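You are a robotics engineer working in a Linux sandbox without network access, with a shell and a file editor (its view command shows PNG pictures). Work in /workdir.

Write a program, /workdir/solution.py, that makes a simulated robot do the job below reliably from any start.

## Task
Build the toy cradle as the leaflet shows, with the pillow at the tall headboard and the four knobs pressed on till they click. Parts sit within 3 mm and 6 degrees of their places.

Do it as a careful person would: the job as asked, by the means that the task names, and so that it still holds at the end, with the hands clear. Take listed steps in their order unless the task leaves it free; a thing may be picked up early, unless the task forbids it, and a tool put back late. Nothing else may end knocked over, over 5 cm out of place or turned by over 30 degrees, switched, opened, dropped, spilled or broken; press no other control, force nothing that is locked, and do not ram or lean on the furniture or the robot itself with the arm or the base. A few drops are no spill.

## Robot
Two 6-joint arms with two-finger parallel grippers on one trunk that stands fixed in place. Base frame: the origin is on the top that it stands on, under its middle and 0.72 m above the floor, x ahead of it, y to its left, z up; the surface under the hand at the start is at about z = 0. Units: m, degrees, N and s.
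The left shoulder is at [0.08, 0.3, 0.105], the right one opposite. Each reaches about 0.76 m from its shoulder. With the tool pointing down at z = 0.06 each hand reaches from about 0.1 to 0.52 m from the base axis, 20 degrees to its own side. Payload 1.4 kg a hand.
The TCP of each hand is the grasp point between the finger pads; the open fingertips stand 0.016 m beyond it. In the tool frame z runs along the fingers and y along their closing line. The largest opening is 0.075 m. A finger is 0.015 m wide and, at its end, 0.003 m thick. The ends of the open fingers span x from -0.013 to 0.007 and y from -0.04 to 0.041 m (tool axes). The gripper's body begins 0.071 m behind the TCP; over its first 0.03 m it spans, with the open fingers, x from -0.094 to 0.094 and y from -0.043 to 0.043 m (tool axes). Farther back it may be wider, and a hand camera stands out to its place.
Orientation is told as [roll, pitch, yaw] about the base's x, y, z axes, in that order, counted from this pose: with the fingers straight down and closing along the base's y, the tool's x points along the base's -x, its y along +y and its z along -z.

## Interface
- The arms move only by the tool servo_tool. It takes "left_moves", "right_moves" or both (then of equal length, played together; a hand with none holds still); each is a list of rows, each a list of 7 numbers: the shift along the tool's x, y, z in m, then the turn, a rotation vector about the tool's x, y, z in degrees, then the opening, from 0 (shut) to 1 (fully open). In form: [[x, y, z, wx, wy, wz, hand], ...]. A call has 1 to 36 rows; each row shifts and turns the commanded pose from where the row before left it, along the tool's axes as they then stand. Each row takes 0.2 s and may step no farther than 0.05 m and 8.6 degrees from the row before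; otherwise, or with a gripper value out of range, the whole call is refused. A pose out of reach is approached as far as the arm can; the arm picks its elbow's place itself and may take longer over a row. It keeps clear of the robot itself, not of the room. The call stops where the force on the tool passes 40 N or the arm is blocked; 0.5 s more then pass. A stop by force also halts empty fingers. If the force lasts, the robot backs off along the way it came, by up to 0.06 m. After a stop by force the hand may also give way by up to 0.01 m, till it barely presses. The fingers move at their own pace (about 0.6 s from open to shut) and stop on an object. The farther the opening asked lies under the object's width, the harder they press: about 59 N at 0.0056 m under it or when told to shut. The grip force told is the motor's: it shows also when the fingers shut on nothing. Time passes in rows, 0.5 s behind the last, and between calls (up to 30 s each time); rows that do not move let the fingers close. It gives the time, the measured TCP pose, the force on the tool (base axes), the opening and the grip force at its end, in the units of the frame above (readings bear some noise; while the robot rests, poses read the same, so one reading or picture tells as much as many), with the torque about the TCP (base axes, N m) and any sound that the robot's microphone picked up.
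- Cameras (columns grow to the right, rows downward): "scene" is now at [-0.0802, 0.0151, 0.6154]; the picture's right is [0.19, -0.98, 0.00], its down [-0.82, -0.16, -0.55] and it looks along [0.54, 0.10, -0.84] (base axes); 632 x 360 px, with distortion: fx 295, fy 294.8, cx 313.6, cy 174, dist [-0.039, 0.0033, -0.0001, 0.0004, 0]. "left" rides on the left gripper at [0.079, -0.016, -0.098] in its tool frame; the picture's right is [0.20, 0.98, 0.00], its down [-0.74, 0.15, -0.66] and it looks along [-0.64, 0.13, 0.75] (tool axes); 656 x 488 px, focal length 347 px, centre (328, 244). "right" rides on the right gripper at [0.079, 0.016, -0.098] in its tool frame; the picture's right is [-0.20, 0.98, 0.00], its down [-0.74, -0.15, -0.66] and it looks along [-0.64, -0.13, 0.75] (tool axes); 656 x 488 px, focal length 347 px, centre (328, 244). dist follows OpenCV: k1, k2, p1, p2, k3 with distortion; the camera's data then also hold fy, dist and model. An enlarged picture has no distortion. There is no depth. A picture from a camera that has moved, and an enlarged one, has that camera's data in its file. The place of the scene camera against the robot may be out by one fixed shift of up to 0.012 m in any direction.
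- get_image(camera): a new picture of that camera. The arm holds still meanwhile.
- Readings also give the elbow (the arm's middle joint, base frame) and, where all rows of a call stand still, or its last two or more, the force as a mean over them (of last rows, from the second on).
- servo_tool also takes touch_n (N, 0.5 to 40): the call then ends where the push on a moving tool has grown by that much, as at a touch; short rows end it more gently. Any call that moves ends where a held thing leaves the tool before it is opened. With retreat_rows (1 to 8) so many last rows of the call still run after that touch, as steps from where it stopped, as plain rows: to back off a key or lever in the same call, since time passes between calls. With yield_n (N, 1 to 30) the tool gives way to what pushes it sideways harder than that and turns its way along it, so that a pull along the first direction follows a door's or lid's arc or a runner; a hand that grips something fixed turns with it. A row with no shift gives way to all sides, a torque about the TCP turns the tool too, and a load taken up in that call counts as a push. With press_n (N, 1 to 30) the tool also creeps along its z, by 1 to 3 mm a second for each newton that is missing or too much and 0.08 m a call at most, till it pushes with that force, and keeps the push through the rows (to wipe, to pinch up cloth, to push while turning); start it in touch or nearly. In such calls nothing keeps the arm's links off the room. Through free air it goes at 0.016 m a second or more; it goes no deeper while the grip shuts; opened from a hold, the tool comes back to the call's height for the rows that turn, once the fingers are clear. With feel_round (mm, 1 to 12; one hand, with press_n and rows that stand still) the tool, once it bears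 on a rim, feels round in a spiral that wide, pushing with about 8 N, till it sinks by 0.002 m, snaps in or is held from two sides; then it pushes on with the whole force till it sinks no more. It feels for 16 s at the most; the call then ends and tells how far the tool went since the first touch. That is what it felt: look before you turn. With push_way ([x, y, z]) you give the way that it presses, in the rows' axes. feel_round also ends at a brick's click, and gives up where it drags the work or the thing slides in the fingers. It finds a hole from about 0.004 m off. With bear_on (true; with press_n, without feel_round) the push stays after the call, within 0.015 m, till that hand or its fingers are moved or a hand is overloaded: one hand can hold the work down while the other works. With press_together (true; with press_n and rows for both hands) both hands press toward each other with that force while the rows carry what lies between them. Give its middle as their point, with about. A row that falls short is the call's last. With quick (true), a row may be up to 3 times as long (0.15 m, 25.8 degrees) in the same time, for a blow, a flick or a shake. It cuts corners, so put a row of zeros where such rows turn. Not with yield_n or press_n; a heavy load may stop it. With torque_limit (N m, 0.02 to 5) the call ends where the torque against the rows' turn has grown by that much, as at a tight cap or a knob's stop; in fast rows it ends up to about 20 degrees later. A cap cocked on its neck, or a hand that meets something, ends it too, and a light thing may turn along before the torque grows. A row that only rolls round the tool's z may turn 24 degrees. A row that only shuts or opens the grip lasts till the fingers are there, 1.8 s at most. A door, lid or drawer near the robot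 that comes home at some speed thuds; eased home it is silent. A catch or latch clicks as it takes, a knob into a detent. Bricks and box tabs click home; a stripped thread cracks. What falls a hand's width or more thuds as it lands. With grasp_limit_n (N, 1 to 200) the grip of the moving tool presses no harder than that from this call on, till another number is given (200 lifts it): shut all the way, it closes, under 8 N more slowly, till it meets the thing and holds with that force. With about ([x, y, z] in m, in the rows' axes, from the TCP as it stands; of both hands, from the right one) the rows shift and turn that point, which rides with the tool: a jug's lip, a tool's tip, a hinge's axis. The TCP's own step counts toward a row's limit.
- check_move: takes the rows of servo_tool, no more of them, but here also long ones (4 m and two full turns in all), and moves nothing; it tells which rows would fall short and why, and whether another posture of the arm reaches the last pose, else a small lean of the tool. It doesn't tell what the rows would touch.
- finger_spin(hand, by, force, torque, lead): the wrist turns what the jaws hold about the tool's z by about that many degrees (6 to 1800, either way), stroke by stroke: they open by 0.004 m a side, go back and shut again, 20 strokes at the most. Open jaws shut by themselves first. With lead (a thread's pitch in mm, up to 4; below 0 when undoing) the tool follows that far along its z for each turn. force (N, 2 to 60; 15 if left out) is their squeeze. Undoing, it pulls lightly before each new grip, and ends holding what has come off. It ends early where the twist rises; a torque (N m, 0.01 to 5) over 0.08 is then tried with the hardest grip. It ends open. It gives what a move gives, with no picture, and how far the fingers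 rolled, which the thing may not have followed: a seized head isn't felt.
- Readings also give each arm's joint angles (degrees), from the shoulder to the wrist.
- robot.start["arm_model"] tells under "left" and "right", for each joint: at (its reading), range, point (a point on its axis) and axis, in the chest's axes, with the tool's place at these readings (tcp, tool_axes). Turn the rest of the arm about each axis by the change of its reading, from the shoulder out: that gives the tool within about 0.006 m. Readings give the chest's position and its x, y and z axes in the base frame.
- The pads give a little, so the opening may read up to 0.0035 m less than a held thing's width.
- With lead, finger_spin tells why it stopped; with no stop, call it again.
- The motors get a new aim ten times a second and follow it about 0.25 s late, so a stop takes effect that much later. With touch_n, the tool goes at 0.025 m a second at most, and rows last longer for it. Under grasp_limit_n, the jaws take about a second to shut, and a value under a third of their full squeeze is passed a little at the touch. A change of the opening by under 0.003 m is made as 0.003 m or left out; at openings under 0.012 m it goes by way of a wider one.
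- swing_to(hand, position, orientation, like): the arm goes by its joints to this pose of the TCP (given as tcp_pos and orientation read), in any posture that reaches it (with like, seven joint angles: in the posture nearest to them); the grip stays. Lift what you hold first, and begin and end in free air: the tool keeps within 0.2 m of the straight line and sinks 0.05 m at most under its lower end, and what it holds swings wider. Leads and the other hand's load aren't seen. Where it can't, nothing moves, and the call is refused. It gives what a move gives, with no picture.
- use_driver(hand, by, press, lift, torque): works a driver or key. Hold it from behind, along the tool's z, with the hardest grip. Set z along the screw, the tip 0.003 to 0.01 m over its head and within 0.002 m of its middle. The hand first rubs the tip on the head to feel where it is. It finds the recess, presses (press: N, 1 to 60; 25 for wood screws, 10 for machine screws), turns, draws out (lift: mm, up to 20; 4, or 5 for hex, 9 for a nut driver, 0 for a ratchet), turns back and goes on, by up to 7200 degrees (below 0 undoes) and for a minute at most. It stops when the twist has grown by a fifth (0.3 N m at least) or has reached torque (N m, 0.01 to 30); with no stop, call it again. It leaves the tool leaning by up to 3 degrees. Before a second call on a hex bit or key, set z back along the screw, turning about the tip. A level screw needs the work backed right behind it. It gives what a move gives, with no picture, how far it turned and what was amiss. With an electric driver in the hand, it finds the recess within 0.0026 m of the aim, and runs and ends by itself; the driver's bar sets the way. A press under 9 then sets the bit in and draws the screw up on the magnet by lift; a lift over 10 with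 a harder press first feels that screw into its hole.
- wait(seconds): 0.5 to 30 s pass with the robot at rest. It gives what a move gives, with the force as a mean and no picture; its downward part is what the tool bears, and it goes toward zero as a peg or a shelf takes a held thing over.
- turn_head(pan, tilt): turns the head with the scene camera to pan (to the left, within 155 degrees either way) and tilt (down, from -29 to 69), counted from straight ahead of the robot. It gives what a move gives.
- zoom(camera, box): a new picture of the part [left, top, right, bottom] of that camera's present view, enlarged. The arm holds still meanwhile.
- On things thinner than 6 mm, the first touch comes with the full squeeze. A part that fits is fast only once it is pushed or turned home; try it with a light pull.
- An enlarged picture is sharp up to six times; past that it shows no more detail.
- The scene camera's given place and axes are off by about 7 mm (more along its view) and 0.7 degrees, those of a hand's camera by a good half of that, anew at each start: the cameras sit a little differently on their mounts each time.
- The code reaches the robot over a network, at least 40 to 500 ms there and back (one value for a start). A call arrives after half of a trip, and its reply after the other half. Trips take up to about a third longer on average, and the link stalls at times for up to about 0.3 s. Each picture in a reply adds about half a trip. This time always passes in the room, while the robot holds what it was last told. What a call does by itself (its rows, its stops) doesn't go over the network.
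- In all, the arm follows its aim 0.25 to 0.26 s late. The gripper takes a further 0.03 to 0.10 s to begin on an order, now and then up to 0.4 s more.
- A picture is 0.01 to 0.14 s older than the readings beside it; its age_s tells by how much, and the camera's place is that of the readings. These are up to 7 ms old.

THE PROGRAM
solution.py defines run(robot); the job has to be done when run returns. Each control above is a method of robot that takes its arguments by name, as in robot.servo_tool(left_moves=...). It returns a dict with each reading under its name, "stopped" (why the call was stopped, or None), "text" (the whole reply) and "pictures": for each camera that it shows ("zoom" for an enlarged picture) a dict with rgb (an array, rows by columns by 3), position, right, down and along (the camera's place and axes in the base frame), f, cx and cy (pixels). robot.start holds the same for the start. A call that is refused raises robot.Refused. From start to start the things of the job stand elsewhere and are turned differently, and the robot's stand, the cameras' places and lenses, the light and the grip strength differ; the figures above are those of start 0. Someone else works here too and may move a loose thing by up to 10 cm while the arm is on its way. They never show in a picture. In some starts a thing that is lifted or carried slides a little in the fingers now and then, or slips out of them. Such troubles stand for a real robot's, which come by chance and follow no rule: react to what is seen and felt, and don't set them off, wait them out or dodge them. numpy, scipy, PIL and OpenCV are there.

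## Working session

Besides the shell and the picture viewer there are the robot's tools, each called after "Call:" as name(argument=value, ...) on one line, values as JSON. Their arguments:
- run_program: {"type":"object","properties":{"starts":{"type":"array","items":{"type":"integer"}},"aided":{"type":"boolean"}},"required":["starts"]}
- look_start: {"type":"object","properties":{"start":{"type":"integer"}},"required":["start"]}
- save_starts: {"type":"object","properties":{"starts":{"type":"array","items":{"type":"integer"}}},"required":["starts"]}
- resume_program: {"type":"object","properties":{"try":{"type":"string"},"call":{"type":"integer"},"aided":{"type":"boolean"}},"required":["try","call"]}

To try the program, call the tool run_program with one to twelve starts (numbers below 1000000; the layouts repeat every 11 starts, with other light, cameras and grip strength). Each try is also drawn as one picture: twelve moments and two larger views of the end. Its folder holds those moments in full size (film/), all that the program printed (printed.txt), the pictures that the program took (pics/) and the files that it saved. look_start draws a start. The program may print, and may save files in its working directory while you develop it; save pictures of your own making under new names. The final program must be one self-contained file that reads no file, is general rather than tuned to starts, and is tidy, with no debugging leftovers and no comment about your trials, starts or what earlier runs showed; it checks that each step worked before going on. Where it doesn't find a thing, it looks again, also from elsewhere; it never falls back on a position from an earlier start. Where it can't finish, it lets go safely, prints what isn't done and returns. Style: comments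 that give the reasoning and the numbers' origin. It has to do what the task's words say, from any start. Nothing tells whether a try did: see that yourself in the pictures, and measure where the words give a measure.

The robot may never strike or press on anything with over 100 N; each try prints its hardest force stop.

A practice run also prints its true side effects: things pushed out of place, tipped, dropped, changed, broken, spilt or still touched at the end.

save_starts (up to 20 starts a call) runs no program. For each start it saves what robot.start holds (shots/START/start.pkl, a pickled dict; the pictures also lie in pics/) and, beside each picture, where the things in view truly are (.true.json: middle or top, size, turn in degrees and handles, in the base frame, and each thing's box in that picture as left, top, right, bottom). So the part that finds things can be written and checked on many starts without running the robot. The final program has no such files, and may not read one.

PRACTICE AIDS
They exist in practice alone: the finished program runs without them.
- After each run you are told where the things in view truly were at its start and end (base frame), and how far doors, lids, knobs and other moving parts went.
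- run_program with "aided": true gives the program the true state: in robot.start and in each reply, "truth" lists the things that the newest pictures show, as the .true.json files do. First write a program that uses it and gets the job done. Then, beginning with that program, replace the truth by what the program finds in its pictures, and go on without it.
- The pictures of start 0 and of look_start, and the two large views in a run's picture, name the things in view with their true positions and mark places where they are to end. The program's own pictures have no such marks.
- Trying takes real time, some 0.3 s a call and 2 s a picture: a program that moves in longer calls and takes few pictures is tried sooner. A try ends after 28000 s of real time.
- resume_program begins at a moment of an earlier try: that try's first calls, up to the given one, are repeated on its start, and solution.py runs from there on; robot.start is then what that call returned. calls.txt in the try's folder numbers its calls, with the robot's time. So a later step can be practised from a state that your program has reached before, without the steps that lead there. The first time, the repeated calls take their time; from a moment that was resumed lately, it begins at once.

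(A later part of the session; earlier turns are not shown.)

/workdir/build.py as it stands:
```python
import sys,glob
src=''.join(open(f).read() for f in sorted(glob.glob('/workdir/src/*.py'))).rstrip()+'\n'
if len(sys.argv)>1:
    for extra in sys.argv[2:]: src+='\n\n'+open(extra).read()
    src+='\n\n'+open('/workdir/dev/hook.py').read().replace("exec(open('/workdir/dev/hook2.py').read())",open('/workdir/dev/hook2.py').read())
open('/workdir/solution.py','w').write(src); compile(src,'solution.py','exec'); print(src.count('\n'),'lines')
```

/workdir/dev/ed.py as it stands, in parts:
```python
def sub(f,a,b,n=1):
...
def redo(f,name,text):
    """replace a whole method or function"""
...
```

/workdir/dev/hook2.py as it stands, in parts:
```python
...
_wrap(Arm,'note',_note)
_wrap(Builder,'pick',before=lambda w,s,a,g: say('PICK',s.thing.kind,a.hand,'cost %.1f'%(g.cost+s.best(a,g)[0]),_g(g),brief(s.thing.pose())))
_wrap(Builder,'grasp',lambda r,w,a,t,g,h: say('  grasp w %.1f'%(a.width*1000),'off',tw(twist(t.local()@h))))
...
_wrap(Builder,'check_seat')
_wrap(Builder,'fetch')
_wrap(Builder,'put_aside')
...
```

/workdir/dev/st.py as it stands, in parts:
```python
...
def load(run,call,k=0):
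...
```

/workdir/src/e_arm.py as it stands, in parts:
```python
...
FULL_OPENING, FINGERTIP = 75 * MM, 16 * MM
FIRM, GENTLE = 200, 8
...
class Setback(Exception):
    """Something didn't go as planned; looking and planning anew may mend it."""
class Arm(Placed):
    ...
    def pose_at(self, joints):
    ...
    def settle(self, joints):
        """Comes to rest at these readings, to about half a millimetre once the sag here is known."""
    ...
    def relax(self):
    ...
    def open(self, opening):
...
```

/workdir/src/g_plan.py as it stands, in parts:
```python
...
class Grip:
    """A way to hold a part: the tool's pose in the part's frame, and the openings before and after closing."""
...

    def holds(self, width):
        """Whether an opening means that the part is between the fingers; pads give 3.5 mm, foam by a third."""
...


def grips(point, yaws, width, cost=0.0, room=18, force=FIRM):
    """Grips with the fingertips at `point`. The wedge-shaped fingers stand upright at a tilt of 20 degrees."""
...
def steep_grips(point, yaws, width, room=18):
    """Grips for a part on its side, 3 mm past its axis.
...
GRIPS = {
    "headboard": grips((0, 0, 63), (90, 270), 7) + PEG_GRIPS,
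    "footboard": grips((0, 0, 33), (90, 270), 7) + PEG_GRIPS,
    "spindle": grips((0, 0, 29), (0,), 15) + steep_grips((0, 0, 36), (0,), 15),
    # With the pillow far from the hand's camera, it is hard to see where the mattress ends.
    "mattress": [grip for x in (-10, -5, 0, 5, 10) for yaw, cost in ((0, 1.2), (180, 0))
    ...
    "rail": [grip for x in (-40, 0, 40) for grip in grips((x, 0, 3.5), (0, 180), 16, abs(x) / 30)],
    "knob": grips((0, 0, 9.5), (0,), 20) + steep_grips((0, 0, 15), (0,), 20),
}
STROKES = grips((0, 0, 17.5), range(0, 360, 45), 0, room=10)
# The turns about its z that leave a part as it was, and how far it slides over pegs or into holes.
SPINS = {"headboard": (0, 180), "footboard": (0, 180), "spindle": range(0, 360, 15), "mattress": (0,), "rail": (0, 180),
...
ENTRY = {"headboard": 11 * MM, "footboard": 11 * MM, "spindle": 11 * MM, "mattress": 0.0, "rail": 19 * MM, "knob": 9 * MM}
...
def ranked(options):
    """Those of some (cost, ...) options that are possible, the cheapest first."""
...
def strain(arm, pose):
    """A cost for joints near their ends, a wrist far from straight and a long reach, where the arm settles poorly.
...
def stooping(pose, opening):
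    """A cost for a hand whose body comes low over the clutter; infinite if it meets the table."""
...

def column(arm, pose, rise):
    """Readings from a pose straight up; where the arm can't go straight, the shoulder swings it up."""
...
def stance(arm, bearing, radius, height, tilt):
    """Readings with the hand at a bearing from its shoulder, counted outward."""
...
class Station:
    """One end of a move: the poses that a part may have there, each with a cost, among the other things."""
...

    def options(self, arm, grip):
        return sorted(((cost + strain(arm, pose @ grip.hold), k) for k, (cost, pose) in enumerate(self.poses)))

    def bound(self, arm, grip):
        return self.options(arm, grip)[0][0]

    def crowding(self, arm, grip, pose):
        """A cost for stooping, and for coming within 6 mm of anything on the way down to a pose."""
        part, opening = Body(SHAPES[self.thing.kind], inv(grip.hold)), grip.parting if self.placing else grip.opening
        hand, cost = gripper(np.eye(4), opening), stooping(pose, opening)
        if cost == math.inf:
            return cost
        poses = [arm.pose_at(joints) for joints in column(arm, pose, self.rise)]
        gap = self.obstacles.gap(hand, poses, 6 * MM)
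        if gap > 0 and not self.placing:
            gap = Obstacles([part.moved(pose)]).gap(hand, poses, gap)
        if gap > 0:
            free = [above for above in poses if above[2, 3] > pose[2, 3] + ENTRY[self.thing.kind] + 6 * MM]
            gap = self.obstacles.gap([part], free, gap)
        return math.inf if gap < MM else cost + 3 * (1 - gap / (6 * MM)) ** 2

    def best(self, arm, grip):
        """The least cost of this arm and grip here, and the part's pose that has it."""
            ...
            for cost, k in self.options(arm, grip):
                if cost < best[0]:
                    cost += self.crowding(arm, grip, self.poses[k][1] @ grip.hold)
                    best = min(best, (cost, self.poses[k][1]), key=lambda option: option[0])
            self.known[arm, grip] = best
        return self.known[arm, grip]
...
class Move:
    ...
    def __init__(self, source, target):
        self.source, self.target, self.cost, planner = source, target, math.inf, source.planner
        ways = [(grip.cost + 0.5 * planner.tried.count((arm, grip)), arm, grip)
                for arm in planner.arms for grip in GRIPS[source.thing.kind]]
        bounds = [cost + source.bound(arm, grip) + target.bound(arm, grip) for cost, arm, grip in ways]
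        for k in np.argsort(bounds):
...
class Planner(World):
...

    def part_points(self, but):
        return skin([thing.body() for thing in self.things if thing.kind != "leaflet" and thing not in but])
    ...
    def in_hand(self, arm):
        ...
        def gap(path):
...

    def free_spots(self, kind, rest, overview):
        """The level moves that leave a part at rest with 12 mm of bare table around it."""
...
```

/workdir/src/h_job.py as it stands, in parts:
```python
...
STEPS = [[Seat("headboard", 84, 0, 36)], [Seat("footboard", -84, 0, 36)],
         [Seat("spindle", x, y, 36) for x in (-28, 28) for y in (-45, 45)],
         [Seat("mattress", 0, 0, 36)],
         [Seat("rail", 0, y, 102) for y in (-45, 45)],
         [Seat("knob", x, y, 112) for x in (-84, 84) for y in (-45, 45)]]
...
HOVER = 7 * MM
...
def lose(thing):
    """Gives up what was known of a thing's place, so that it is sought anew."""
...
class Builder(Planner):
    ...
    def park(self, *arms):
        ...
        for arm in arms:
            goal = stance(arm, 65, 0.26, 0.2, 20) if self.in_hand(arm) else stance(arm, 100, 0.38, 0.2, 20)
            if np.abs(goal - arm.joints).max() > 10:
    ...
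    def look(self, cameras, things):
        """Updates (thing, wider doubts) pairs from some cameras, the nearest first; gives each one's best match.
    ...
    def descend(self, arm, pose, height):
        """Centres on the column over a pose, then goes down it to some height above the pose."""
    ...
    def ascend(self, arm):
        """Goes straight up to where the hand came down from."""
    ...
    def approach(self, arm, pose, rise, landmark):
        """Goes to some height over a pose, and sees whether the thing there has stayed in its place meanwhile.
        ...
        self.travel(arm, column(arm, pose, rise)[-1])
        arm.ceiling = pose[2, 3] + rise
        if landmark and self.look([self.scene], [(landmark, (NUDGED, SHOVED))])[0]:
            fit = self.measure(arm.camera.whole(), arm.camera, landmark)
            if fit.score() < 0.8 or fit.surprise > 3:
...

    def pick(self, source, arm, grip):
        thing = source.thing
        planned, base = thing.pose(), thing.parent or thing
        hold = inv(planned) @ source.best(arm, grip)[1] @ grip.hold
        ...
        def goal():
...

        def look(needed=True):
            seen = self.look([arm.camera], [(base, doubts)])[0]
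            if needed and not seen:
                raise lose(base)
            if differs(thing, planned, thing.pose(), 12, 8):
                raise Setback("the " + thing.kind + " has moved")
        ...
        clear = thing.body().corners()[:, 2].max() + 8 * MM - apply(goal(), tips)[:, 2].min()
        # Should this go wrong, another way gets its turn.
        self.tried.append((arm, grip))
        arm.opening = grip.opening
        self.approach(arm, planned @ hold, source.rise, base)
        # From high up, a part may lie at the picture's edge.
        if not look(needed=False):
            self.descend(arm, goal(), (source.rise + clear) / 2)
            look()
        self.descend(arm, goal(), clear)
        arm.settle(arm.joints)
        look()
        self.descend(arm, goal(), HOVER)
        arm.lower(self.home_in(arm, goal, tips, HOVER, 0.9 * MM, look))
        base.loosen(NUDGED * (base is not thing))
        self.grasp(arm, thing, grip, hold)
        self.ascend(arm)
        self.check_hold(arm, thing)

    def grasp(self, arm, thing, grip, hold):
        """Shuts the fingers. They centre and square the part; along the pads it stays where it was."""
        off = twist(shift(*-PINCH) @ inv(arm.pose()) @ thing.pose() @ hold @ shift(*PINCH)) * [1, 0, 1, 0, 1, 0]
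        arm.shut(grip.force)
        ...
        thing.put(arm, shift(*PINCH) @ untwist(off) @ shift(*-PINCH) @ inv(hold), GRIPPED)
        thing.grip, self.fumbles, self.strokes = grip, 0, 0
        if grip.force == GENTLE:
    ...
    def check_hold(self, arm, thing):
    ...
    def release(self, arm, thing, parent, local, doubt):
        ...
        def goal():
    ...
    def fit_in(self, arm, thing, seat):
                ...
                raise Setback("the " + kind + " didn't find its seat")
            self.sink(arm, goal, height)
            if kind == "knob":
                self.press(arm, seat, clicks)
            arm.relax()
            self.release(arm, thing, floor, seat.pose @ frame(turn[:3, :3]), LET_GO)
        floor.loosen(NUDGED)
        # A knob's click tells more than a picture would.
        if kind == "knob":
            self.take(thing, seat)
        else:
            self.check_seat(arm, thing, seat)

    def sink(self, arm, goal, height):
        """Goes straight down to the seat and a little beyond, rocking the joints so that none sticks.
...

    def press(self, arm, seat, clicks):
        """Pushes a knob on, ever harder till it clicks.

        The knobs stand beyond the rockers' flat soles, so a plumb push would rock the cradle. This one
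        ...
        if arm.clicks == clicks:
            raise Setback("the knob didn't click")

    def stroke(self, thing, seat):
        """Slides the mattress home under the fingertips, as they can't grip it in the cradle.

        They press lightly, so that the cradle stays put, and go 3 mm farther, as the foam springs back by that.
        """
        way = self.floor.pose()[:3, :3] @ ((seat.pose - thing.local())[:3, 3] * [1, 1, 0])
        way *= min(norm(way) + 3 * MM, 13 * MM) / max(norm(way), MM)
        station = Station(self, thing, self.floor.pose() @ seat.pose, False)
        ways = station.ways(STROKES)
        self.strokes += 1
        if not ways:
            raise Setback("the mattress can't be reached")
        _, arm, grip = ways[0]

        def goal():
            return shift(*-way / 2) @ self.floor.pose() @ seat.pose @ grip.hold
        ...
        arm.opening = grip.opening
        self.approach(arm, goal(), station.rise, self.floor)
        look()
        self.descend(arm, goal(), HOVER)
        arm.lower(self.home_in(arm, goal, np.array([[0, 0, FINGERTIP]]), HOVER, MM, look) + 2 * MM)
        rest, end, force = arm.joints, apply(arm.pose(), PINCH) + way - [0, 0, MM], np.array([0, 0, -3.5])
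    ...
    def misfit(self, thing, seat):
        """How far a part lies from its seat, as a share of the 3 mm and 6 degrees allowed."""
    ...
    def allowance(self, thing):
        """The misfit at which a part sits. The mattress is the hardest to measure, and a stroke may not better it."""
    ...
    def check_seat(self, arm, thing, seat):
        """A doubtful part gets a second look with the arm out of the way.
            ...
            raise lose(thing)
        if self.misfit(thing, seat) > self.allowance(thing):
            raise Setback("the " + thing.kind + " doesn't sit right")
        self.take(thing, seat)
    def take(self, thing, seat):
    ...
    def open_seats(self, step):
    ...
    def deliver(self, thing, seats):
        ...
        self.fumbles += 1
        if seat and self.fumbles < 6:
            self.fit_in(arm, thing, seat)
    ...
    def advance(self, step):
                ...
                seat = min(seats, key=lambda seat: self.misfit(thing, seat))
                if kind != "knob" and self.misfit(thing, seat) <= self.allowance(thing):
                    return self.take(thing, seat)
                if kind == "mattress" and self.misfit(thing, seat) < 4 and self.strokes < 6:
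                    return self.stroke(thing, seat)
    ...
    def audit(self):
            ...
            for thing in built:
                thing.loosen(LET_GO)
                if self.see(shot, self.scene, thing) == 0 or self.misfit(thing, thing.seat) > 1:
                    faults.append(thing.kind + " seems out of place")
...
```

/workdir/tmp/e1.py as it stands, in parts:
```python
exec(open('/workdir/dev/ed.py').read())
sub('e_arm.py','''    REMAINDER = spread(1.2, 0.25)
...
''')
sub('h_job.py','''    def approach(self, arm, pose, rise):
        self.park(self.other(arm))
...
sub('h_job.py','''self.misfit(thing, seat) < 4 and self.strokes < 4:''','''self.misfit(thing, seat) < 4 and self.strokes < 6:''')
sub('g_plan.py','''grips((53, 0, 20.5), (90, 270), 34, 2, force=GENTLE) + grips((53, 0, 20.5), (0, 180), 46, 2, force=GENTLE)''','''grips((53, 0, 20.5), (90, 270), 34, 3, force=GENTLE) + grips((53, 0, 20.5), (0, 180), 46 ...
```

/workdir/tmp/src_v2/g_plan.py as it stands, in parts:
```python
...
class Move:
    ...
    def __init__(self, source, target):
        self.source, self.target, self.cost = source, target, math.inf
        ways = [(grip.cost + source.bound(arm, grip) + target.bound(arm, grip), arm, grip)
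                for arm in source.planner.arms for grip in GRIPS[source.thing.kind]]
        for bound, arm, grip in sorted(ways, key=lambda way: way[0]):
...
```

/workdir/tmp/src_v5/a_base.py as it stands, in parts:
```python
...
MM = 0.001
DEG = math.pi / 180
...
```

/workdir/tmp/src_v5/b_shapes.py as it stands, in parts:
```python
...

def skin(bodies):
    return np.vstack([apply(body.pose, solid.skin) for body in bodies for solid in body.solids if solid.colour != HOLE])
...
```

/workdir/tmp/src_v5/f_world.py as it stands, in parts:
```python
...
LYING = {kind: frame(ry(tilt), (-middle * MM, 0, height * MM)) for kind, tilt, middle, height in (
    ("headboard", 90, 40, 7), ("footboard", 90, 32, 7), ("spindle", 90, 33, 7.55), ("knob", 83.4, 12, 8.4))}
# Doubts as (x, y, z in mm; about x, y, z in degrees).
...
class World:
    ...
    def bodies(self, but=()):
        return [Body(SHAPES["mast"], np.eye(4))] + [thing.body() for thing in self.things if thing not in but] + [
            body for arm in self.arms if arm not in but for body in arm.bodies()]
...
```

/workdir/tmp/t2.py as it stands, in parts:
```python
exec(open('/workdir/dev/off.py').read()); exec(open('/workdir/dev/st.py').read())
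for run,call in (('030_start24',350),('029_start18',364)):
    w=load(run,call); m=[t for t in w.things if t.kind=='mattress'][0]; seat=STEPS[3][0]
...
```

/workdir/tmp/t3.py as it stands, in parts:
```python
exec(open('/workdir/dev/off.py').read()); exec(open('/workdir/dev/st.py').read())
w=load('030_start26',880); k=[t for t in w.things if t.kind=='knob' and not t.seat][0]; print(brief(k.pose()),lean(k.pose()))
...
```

```bash
cd /workdir; cat > tmp/e2.py <<'E'
exec(open('/workdir/dev/ed.py').read())
sub('f_world.py','("knob", 83.4, 12, 8.4)','("knob", 81, 12, 8.35)')
sub('f_world.py','''        return [Body(SHAPES["mast"], np.eye(4))] + [thing''','''        return [MAST] + [thing''')
sub('b_shapes.py','''def skin(bodies):''','''MAST = Body(SHAPES["mast"], np.eye(4))


def skin(bodies):''')
sub('g_plan.py','''    "knob": grips((0, 0, 9.5), (0,), 20) + steep_grips((0, 0, 15), (0,), 20),
}
STROKES = grips((0, 0, 17.5), range(0, 360, 45), 0, room=10)
''','''    # In a corner, a knob on its side may have to be taken by its ends first.
    "knob": grips((0, 0, 9.5), (0,), 20) + steep_grips((0, 0, 15), (0,), 20)
    + [Grip(inv(LYING["knob"]) @ grip.hold, grip.width, grip.cost, grip.opening, FIRM) for grip in grips((0, 0, 4), (90, 270), 24, 6)],
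}
STROKES = [grip for x in (-15, 0) for grip in grips((x, 0, 16), range(0, 360, 45), 0, -x / 30, room=10)]
''')
sub('g_plan.py','''    def holds(self, width):''','''    def from_above(self):
        return self.hold[2, 2] < -0.7

    def holds(self, width):''')
sub('g_plan.py','''def column(arm, pose, rise):''','''def nearness(gap, least, ample):
    """A cost for a gap: none if it is ample, infinite under the least."""
    return math.inf if gap < least else 3 * (max(0, ample - gap) / (ample - least)) ** 2


def column(arm, pose, rise):''')
redo('g_plan.py','options','''
    def options(self, arm, grip):
        """The costs that are quick to reckon. Stood up with the camera above it, a part would hide its own foot."""
        poses = [pose @ grip.hold for _, pose in self.poses]
        return sorted((cost + strain(arm, pose) + self.planner.wariness(arm, pose) + 9 * (self.placing and pose[2, 0] > 0.7), k)
                      for k, ((cost, _), pose) in enumerate(zip(self.poses, poses)))
''')
redo('g_plan.py','crowding','''
    def crowding(self, arm, grip, pose):
        """Costs for stooping, and for coming near anything on the way down to a pose."""
        part, opening = Body(SHAPES[self.thing.kind], inv(grip.hold)), grip.parting if self.placing else grip.opening
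        hand = gripper(np.eye(4), opening)
        yield stooping(pose, opening)
        path = column(arm, pose, self.rise)
        poses = [arm.pose_at(joints) for joints in path]
        yield nearness(self.obstacles.gap(hand, poses, 6 * MM), MM, 6 * MM)
        # The robot refuses poses that come within about 8 mm of its own foot, upper arm or mast.
        yield nearness(min(Obstacles(links(arm.hand, path[k])[:2] + [MAST]).gap(hand, [poses[k]], 0.02) for k in (0, -1)), 0.01, 0.02)
        if not self.placing:
            yield nearness(Obstacles([part.moved(pose)]).gap(hand, poses, 4 * MM), MM, 4 * MM)
        free = [above for above in poses if above[2, 3] > pose[2, 3] + ENTRY[self.thing.kind] + 6 * MM]
        yield nearness(self.obstacles.gap([part], free, 5 * MM), MM, 5 * MM)
''')
sub('g_plan.py','''                if cost < best[0]:
                    cost += self.crowding(arm, grip, self.poses[k][1] @ grip.hold)
                    best = min(best, (cost, self.poses[k][1]), key=lambda option: option[0])
''','''                pose = self.poses[k][1]
                totals = itertools.accumulate(self.crowding(arm, grip, pose @ grip.hold), initial=cost)
                if all((cost := total) < best[0] for total in totals):
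                    best = (cost, pose)
''')
sub('g_plan.py','''        self.source, self.target, self.cost, planner = source, target, math.inf, source.planner
        ways = [(grip.cost + 0.5 * planner.tried.count((arm, grip)), arm, grip)
                for arm in planner.arms for grip in GRIPS[source.thing.kind]]
''','''        self.source, self.target, self.cost = source, target, math.inf
        ways = [(grip.cost, arm, grip) for arm in source.planner.arms for grip in GRIPS[source.thing.kind]]
''')
sub('g_plan.py','''    def part_points(self, but):''','''    def wariness(self, arm, pose):
        """A cost for poses like those already tried for the seat at hand, so that other ways get their turn."""
        changes = [twist(inv(pose) @ before) for other, before in self.tried if other is arm]
        return sum(0.8 * math.exp(-(norm(change[:3]) / 0.03) ** 2 - (norm(change[3:]) / (20 * DEG)) ** 2) for change in changes)

    def part_points(self, but):''')
sub('g_plan.py','''    def free_spots(self, kind, rest, overview):''','''    def stroking(self, thing, pose, way):
        """The best (cost, arm, grip) for a stroke along `way` over the mattress, with room to sink 4 mm into it."""
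        obstacles, hand = self.obstacles(thing), gripper(np.eye(4), STROKES[0].opening)
        sweep = [shift(*side * way / 2 + [0, 0, height * MM]) @ pose for side in (-1, 1) for height in range(-4, 100, 8)]
        best = (math.inf, None, None)
        for cost, arm, grip in ranked((grip.cost + strain(arm, pose @ grip.hold) + self.wariness(arm, pose @ grip.hold), arm, grip)
                                      for arm in self.arms for grip in STROKES):
            if cost < best[0]:
                cost += 2 * nearness(obstacles.gap(hand, [at @ grip.hold for at in sweep], 0.01), 2 * MM, 0.01)
                best = min(best, (cost, arm, grip), key=lambda option: option[0])
        return best

    def free_spots(self, kind, rest, overview):''')

# ---- job
sub('h_job.py','''        station = Station(self, thing, self.floor.pose() @ seat.pose, False)
        ways = station.ways(STROKES)
        self.strokes += 1
        if not ways:
            raise Setback("the mattress can't be reached")
        _, arm, grip = ways[0]
''','''        _, arm, grip = self.stroking(thing, self.floor.pose() @ seat.pose, way)
        self.strokes += 1
        if not arm:
            raise Setback("the mattress can't be reached")
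''')
sub('h_job.py','''        self.approach(arm, goal(), station.rise, self.floor)
''','''        self.approach(arm, goal(), 0.11, self.floor)
''')
sub('h_job.py','''np.array([[0, 0, FINGERTIP]]), HOVER, MM, look) + 2 * MM)''','''np.array([[0, 0, FINGERTIP]]), HOVER, MM, look))''')
sub('h_job.py','''        arm.ceiling = pose[2, 3] + rise
''','''        arm.ceiling = pose[2, 3] + rise
        self.tried.append((arm, pose))
''')
sub('h_job.py','''        # Should this go wrong, another way gets its turn.
        self.tried.append((arm, grip))
''','')
sub('h_job.py','''    def pick(self, source, arm, grip):
        thing = source.thing
''','''    def seize(self, source, arm, grip):
        thing = source.thing
''')
sub('h_job.py','''        def look(needed=True):
            seen = self.look([arm.camera], [(base, doubts)])[0]
            if needed and not seen:
                raise lose(base)
''','''        def look(misses=(0, None)):
            seen = self.look([arm.camera], [(base, doubts)])[0]
            if seen in misses:
                raise lose(base)
''')
sub('h_job.py','''        # From high up, a part may lie at the picture's edge.
        if not look(needed=False):
            self.descend(arm, goal(), (source.rise + clear) / 2)
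            look()
        self.descend(arm, goal(), clear)
        arm.settle(arm.joints)
        look()
''','''        # From high up a part may lie at the picture's edge, and further down behind a finger.
        seen = look(misses=())
        if not seen:
            self.descend(arm, goal(), (source.rise + clear) / 2)
            seen = look(misses=(0,))
        self.descend(arm, goal(), clear)
        arm.settle(arm.joints)
        look(misses=(0,) if seen else (0, None))
''')
sub('h_job.py','''        self.grasp(arm, thing, grip, hold)
        self.ascend(arm)
        self.check_hold(arm, thing)
''','''        self.grasp(arm, thing, grip, hold)

    def pick(self, source, arm, grip):
        self.seize(source, arm, grip)
        self.ascend(arm)
        self.check_hold(arm, source.thing)
''')
sub('h_job.py','''        thing.grip, self.fumbles, self.strokes = grip, 0, 0''','''        thing.grip, self.fumbles, self.misses, self.strokes = grip, 0, 0, 0''')
sub('h_job.py','''        if seat and self.fumbles < 6:''','''        if seat and self.fumbles < 6 and self.misses < 8:''')
sub('h_job.py','''            self.sink(arm, goal, height)
            if kind == "knob":
                self.press(arm, seat, clicks)
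            arm.relax()
            self.release(arm, thing, floor, seat.pose @ frame(turn[:3, :3]), LET_GO)
        floor.loosen(NUDGED)
        # A knob's click tells more than a picture would.
        if kind == "knob":
            self.take(thing, seat)
        else:
            self.check_seat(arm, thing, seat)
''','''            self.sink(arm, goal, height)
            # The wrist is too weak to press a knob that is held from the side; that one gets a new grip on its peg.
            if kind == "knob" and thing.grip.from_above():
                return self.press(arm, thing, seat, clicks)
            arm.relax()
            self.release(arm, thing, floor, seat.pose @ frame(turn[:3, :3]), LET_GO)
        floor.loosen(NUDGED)
        return self.check_seat(arm, thing, seat)
''')
sub('h_job.py','''    def press(self, arm, seat, clicks):
        """Pushes a knob on, ever harder till it clicks.
''','''    def press(self, arm, thing, seat, clicks):
        """Pushes a knob on, ever harder till it clicks, which tells more than a picture would, and lets go.
''')
sub('h_job.py','''            raise Setback("the knob didn't click")
''','''            raise Setback("the knob didn't click")
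        arm.relax()
        self.take(thing, seat)
        self.release(arm, thing, self.floor, seat.pose, IN_ITS_HOLE)
        self.floor.loosen(NUDGED)

    def press_anew(self, thing, seat):
        """Takes hold of a knob that sits loose on its peg, and presses it on."""
        source = Station(self, thing, thing.pose(), False)
        ways = source.ways([grip for grip in GRIPS["knob"] if grip.from_above()])
        if not ways:
            raise Setback("the knob can't be reached from above")
        _, arm, grip = ways[0]
        clicks = arm.clicks
        self.seize(source, arm, grip)
        self.press(arm, thing, seat, clicks)
''')
sub('h_job.py','''        if self.misfit(thing, seat) > self.allowance(thing):
''','''        if thing.kind == "knob" or self.misfit(thing, seat) > self.allowance(thing):
''')
sub('h_job.py','''                if kind != "knob" and self.misfit(thing, seat) <= self.allowance(thing):
                    return self.take(thing, seat)
''','''                if kind == "knob" and self.misfit(thing, seat) < 1.7:
                    return self.press_anew(thing, seat)
                if self.misfit(thing, seat) <= self.allowance(thing):
                    return self.take(thing, seat)
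''')
sub('h_job.py','''                thing.loosen(LET_GO)
                if self.see(''','''                thing.loosen(spread(0.7, 1))
                if self.see(''')
sub('h_job.py','''stance(arm, 65, 0.26, 0.2, 20) if self.in_hand(arm)''','''stance(arm, 65, 0.26, 0.15, 20) if self.in_hand(arm)''')
E
python3 tmp/e2.py; grep -n "def press\b" -A26 src/h_job.py | tail -12; cat dev/t_all.py | head -40
```

```text
360-            raise Setback("the knob didn't click")
361-        arm.relax()
362-        self.take(thing, seat)
363-        self.release(arm, thing, self.floor, seat.pose, IN_ITS_HOLE)
364-        self.floor.loosen(NUDGED)
365-
366-    def press_anew(self, thing, seat):
367-        """Takes hold of a knob that sits loose on its peg, and presses it on."""
368-        source = Station(self, thing, thing.pose(), False)
369-        ways = source.ways([grip for grip in GRIPS["knob"] if grip.from_above()])
370-        if not ways:
371-            raise Setback("the knob can't be reached from above")
exec(open('/workdir/dev/t_mat.py').read().split("if __name__")[0])
for d in sorted(glob.glob('runs/028_start*')): print(d[5:],[colour_cast(loadpic(d+'/pics/000_'+c))[::2] for c in('left','right','scene')])
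for kind in['floor','holder','headboard','footboard','spindle','rail','knob']:
    C=[c for c in cases(kind=kind) if c[4]>.5]; C=C[::1+len(C)//40]; out=[]
    for NOTINT[0] in(1,0):
        v=np.array([(f.support,f.fill()) for f in (refit(c[0],c[1])[0] for c in C)]); out.append('sup %.3f min %.2f fill %.3f min %.2f'%(v[:,0].mean(),v[:,0].min(),v[:,1].mean(),v[:,1].min()))
    print(kind,len(C),'old %.3f |'%np.mean([c[4] for c in C]),' | '.join(out))
```

```bash
cd /workdir; cat > tmp/e3.py <<'E'
exec(open('/workdir/dev/ed.py').read())
sub('g_plan.py','''                pose = self.poses[k][1]
                totals = itertools.accumulate(self.crowding(arm, grip, pose @ grip.hold), initial=cost)
                if all((cost := total) < best[0] for total in totals):
                    best = (cost, pose)
''','''                pose = self.poses[k][1]
                # These are slow to reckon, so they are added only while the pose may still be the best.
                costs = self.crowding(arm, grip, pose @ grip.hold)
                while cost < best[0]:
                    more = next(costs, None)
                    best, cost = ((cost, pose), cost) if more is None else (best, cost + more)
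''')
E
python3 tmp/e3.py; cat > dev/t_plan2.py <<'E'
exec(open('/workdir/dev/off.py').read()); exec(open('/workdir/dev/st.py').read())
runs=['030_start%d'%k for k in range(22,28)]+['028_start17','029_start18','028_start19','028_start31','028_start21']
for run in runs[int(sys.argv[1])::2]:
    c=min(int(os.path.basename(f)[:-4]) for f in glob.glob('/workdir/runs/%s/state/*.pkl'%run)); w=load(run,c); w.tried=[]; t0=time.time(); out=[]
    for t in w.sought: t.strayed=False; t.haunts=[]
    for step in STEPS:
        while w.open_seats(step):
            seats=w.open_seats(step); sp=[t for t in w.of_kind(step[0].kind) if not t.seat]
            m=min(w.moves(sp,seats[:1]),key=lambda m:m.cost); t=m.source.thing
            out.append('%s%s%.1f'%(t.kind[0],m.arm.hand[0].upper() if m.cost<1e9 else '?',m.cost))
            if t.kind=='mattress':
                out.append('[%s]'%' '.join('%.1f'%w.stroking(t,w.floor.pose()@seats[0].pose,w.floor.pose()[:3,:3]@v)[0] for v in ([.008,0,0],[0,.01,0])))
            t.seat=seats[0]; t.put(w.floor,seats[0].pose,IN_ITS_HOLE)
    print(run,' '.join(out),'%.0fs'%(time.time()-t0),flush=True)
E
(python3 dev/t_plan2.py 0 > tmp/o0 2>&1 & python3 dev/t_plan2.py 1 > tmp/o1 2>&1; wait); cat tmp/o0 tmp/o1
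```

```text
030_start22 hL0.8 fL1.2 sL0.0 sL0.2 sL0.4 sL0.4 mR4.7 [0.1 0.0] rL1.3 rR1.9 kL1.8 kR0.7 kR0.6 kR0.0 7s
030_start24 hL1.6 fL0.6 sL0.0 sL0.0 sL0.2 sL0.4 mR6.3 [0.0 0.0] rL0.6 rL1.2 kL0.5 kR0.1 kR0.6 kR0.0 6s
030_start26 hL0.6 fL0.9 sL0.0 sL0.1 sL0.0 sL0.1 mR3.2 [0.1 0.0] rL0.9 rR1.3 kL0.4 kR0.9 kR0.5 kR0.9 5s
028_start17 hL0.6 fL0.8 sL0.0 sL0.2 sL0.5 sL0.6 mR6.1 [0.1 0.0] rL1.4 rR1.4 kL0.1 kR0.2 kL1.3 kR0.0 7s
028_start19 hL0.2 fL0.6 sL0.0 sL0.0 sL0.0 sL0.0 mR5.8 [0.1 0.0] rL1.0 rR1.0 kL0.0 kR0.5 kL0.9 kR0.0 4s
028_start21 hL0.5 fL0.7 sL0.0 sL0.1 sL0.1 sL0.4 mR5.6 [0.1 0.0] rL0.9 rL1.5 kL0.4 kR0.0 kR0.3 kR0.5 7s
030_start23 hL1.2 fR1.9 sR0.0 sR0.4 sR0.2 sR0.0 mR6.7 [0.2 0.1] rR0.5 rR2.5 kR0.0 kR0.0 kR2.8 kR0.5 6s
030_start25 hL0.5 fL0.7 sL0.0 sL0.0 sL0.4 sL0.5 mR4.1 [0.1 0.0] rL1.2 rR1.4 kL0.4 kR0.7 kR0.4 kR0.0 6s
030_start27 hR6.7 fR4.2 sR0.1 sR0.0 sR0.2 sR0.0 mR2.4 [0.0 0.4] rR0.7 rR1.1 kR0.1 kR0.1 kR0.1 kR1.1 6s
029_start18 hL2.5 fR1.7 sR0.0 sR0.1 sL0.1 sR0.1 mR6.8 [0.2 0.3] rR3.1 rR2.8 kR0.0 kR0.0 kR0.0 kR0.7 5s
028_start31 hL0.7 fL1.2 sL0.0 sL0.2 sL0.1 sL0.1 m?inf [0.1 0.1] rL1.8 rL2.2 kR3.7 kR0.6 kR0.6 kR0.2 4s
```

```bash
cd /workdir; sed -i "s/_wrap(Builder,'pick',before/_wrap(Builder,'seize',before/" dev/hook2.py; sed -i "s/^_wrap(Builder,'fetch')/_wrap(Builder,'fetch'); _wrap(Builder,'press'); _wrap(Builder,'stroke',before=lambda *a: say('FIT stroke'))/" dev/hook2.py; sed -i "s/|>>|/|>> servo_tool stopped|out of reach|thud|/" sm; echo "030_start26 695" > dev/resume.txt; python3 build.py dev
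```

```text
2125 lines
```

Call:
resume_program(try="030_start26", call=695, aided=true)

```text
start 26: the program ran to its end; ended at 2083 s after 128 calls; force stops 0; side effects: none; picture: runs/033_start26/film.png
truly, at the start (base frame, m): cradle floor middle [0.361, 0.079, 0.018], turned 6.0 degrees; headboard middle [0.365, 0.357, 0.054], turned -111.0 degrees; footboard middle [0.348, 0.311, 0.053], turned -111.0 degrees; spindle middle [0.302, 0.275, 0.048], turned -111.0 degrees; spindle middle [0.358, 0.253, 0.048], turned -111.0 degrees; spindle middle [0.285, 0.232, 0.048], turned -111.0 degrees; spindle middle [0.341, 0.21, 0.048], turned -111.0 degrees; cradle mattress middle [0.507, -0.267, 0.013], turned -6.0 degrees; cradle rail middle [0.188, 0.197, 0.005], turned 86.0 degrees; cradle rail middle [0.2, -0.13, 0.005], turned -31.0 degrees; cradle knob middle [0.338, -0.135, 0.012], turned -52.0 degrees; cradle knob middle [0.319, -0.177, 0.012], turned 21.0 degrees; cradle knob middle [0.386, -0.255, 0.012], turned 111.0 degrees; cradle knob middle [0.242, -0.3, 0.012], turned 84.0 degrees; peg holder middle [0.34, 0.291, 0.008], turned -111.0 degrees; soother middle [0.388, 0.49, 0.015], turned -90.0 degrees
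truly, at the end (base frame, m): cradle floor middle [0.361, 0.079, 0.018], turned 6.0 degrees; headboard middle [0.278, 0.07, 0.074], turned -174.0 degrees; footboard middle [0.445, 0.088, 0.073], turned -174.0 degrees; spindle middle [0.385, 0.127, 0.068], turned -128.0 degrees; spindle middle [0.329, 0.121, 0.068], turned -144.0 degrees; spindle middle [0.339, 0.031, 0.068], turned -129.0 degrees; spindle middle [0.394, 0.037, 0.068], turned -144.0 degrees; cradle mattress middle [0.363, 0.079, 0.049], turned 6.0 degrees; cradle rail middle [0.366, 0.034, 0.107], turned 6.0 degrees; cradle rail middle [0.357, 0.123, 0.107], turned 6.0 degrees; cradle knob middle [0.44, 0.133, 0.124], turned -14.0 degrees; cradle knob middle [0.45, 0.043, 0.124], turned 42.0 degrees; cradle knob middle [0.273, 0.115, 0.124], turned 164.0 degrees; cradle knob middle [0.283, 0.025, 0.124], turned -66.0 degrees; right doll leg middle [0.22, 0.555, 0.016], turned -90.0 degrees; left doll leg middle [0.296, 0.555, 0.016], turned -90.0 degrees
The cradle is built.
```

```bash
cd /workdir && cat dev/resume.txt; ls runs | tail -12; ./sm 033 | tail -40; wc -l src/*.py
```

```text
030_start26 695
028_start31
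029_start12
029_start18
030_start22
030_start23
030_start24
030_start25
030_start26
030_start27
031_start23
032_start23
033_start26
== 033_start26 k worst misfit 0.00 snaps 1 ['823 END clock 2082.8 cpu 35']
    707 !! seize Setback the knob has moved  < PICK knob right cost
    718 !! seize Setback the knob has moved  < PICK knob right cost
    729 !! seize Setback the knob has moved  < PICK knob right cost
    738 !! seize Setback the knob has moved  < PICK knob right cost
    786 !! check_seat Setback the knob doesn't sit right  < FIT knob [ 84.
   148 src/a_base.py
   198 src/b_shapes.py
   285 src/c_sight.py
   145 src/d_belief.py
   156 src/e_arm.py
   201 src/f_world.py
   275 src/g_plan.py
   592 src/h_job.py
  2000 total
```

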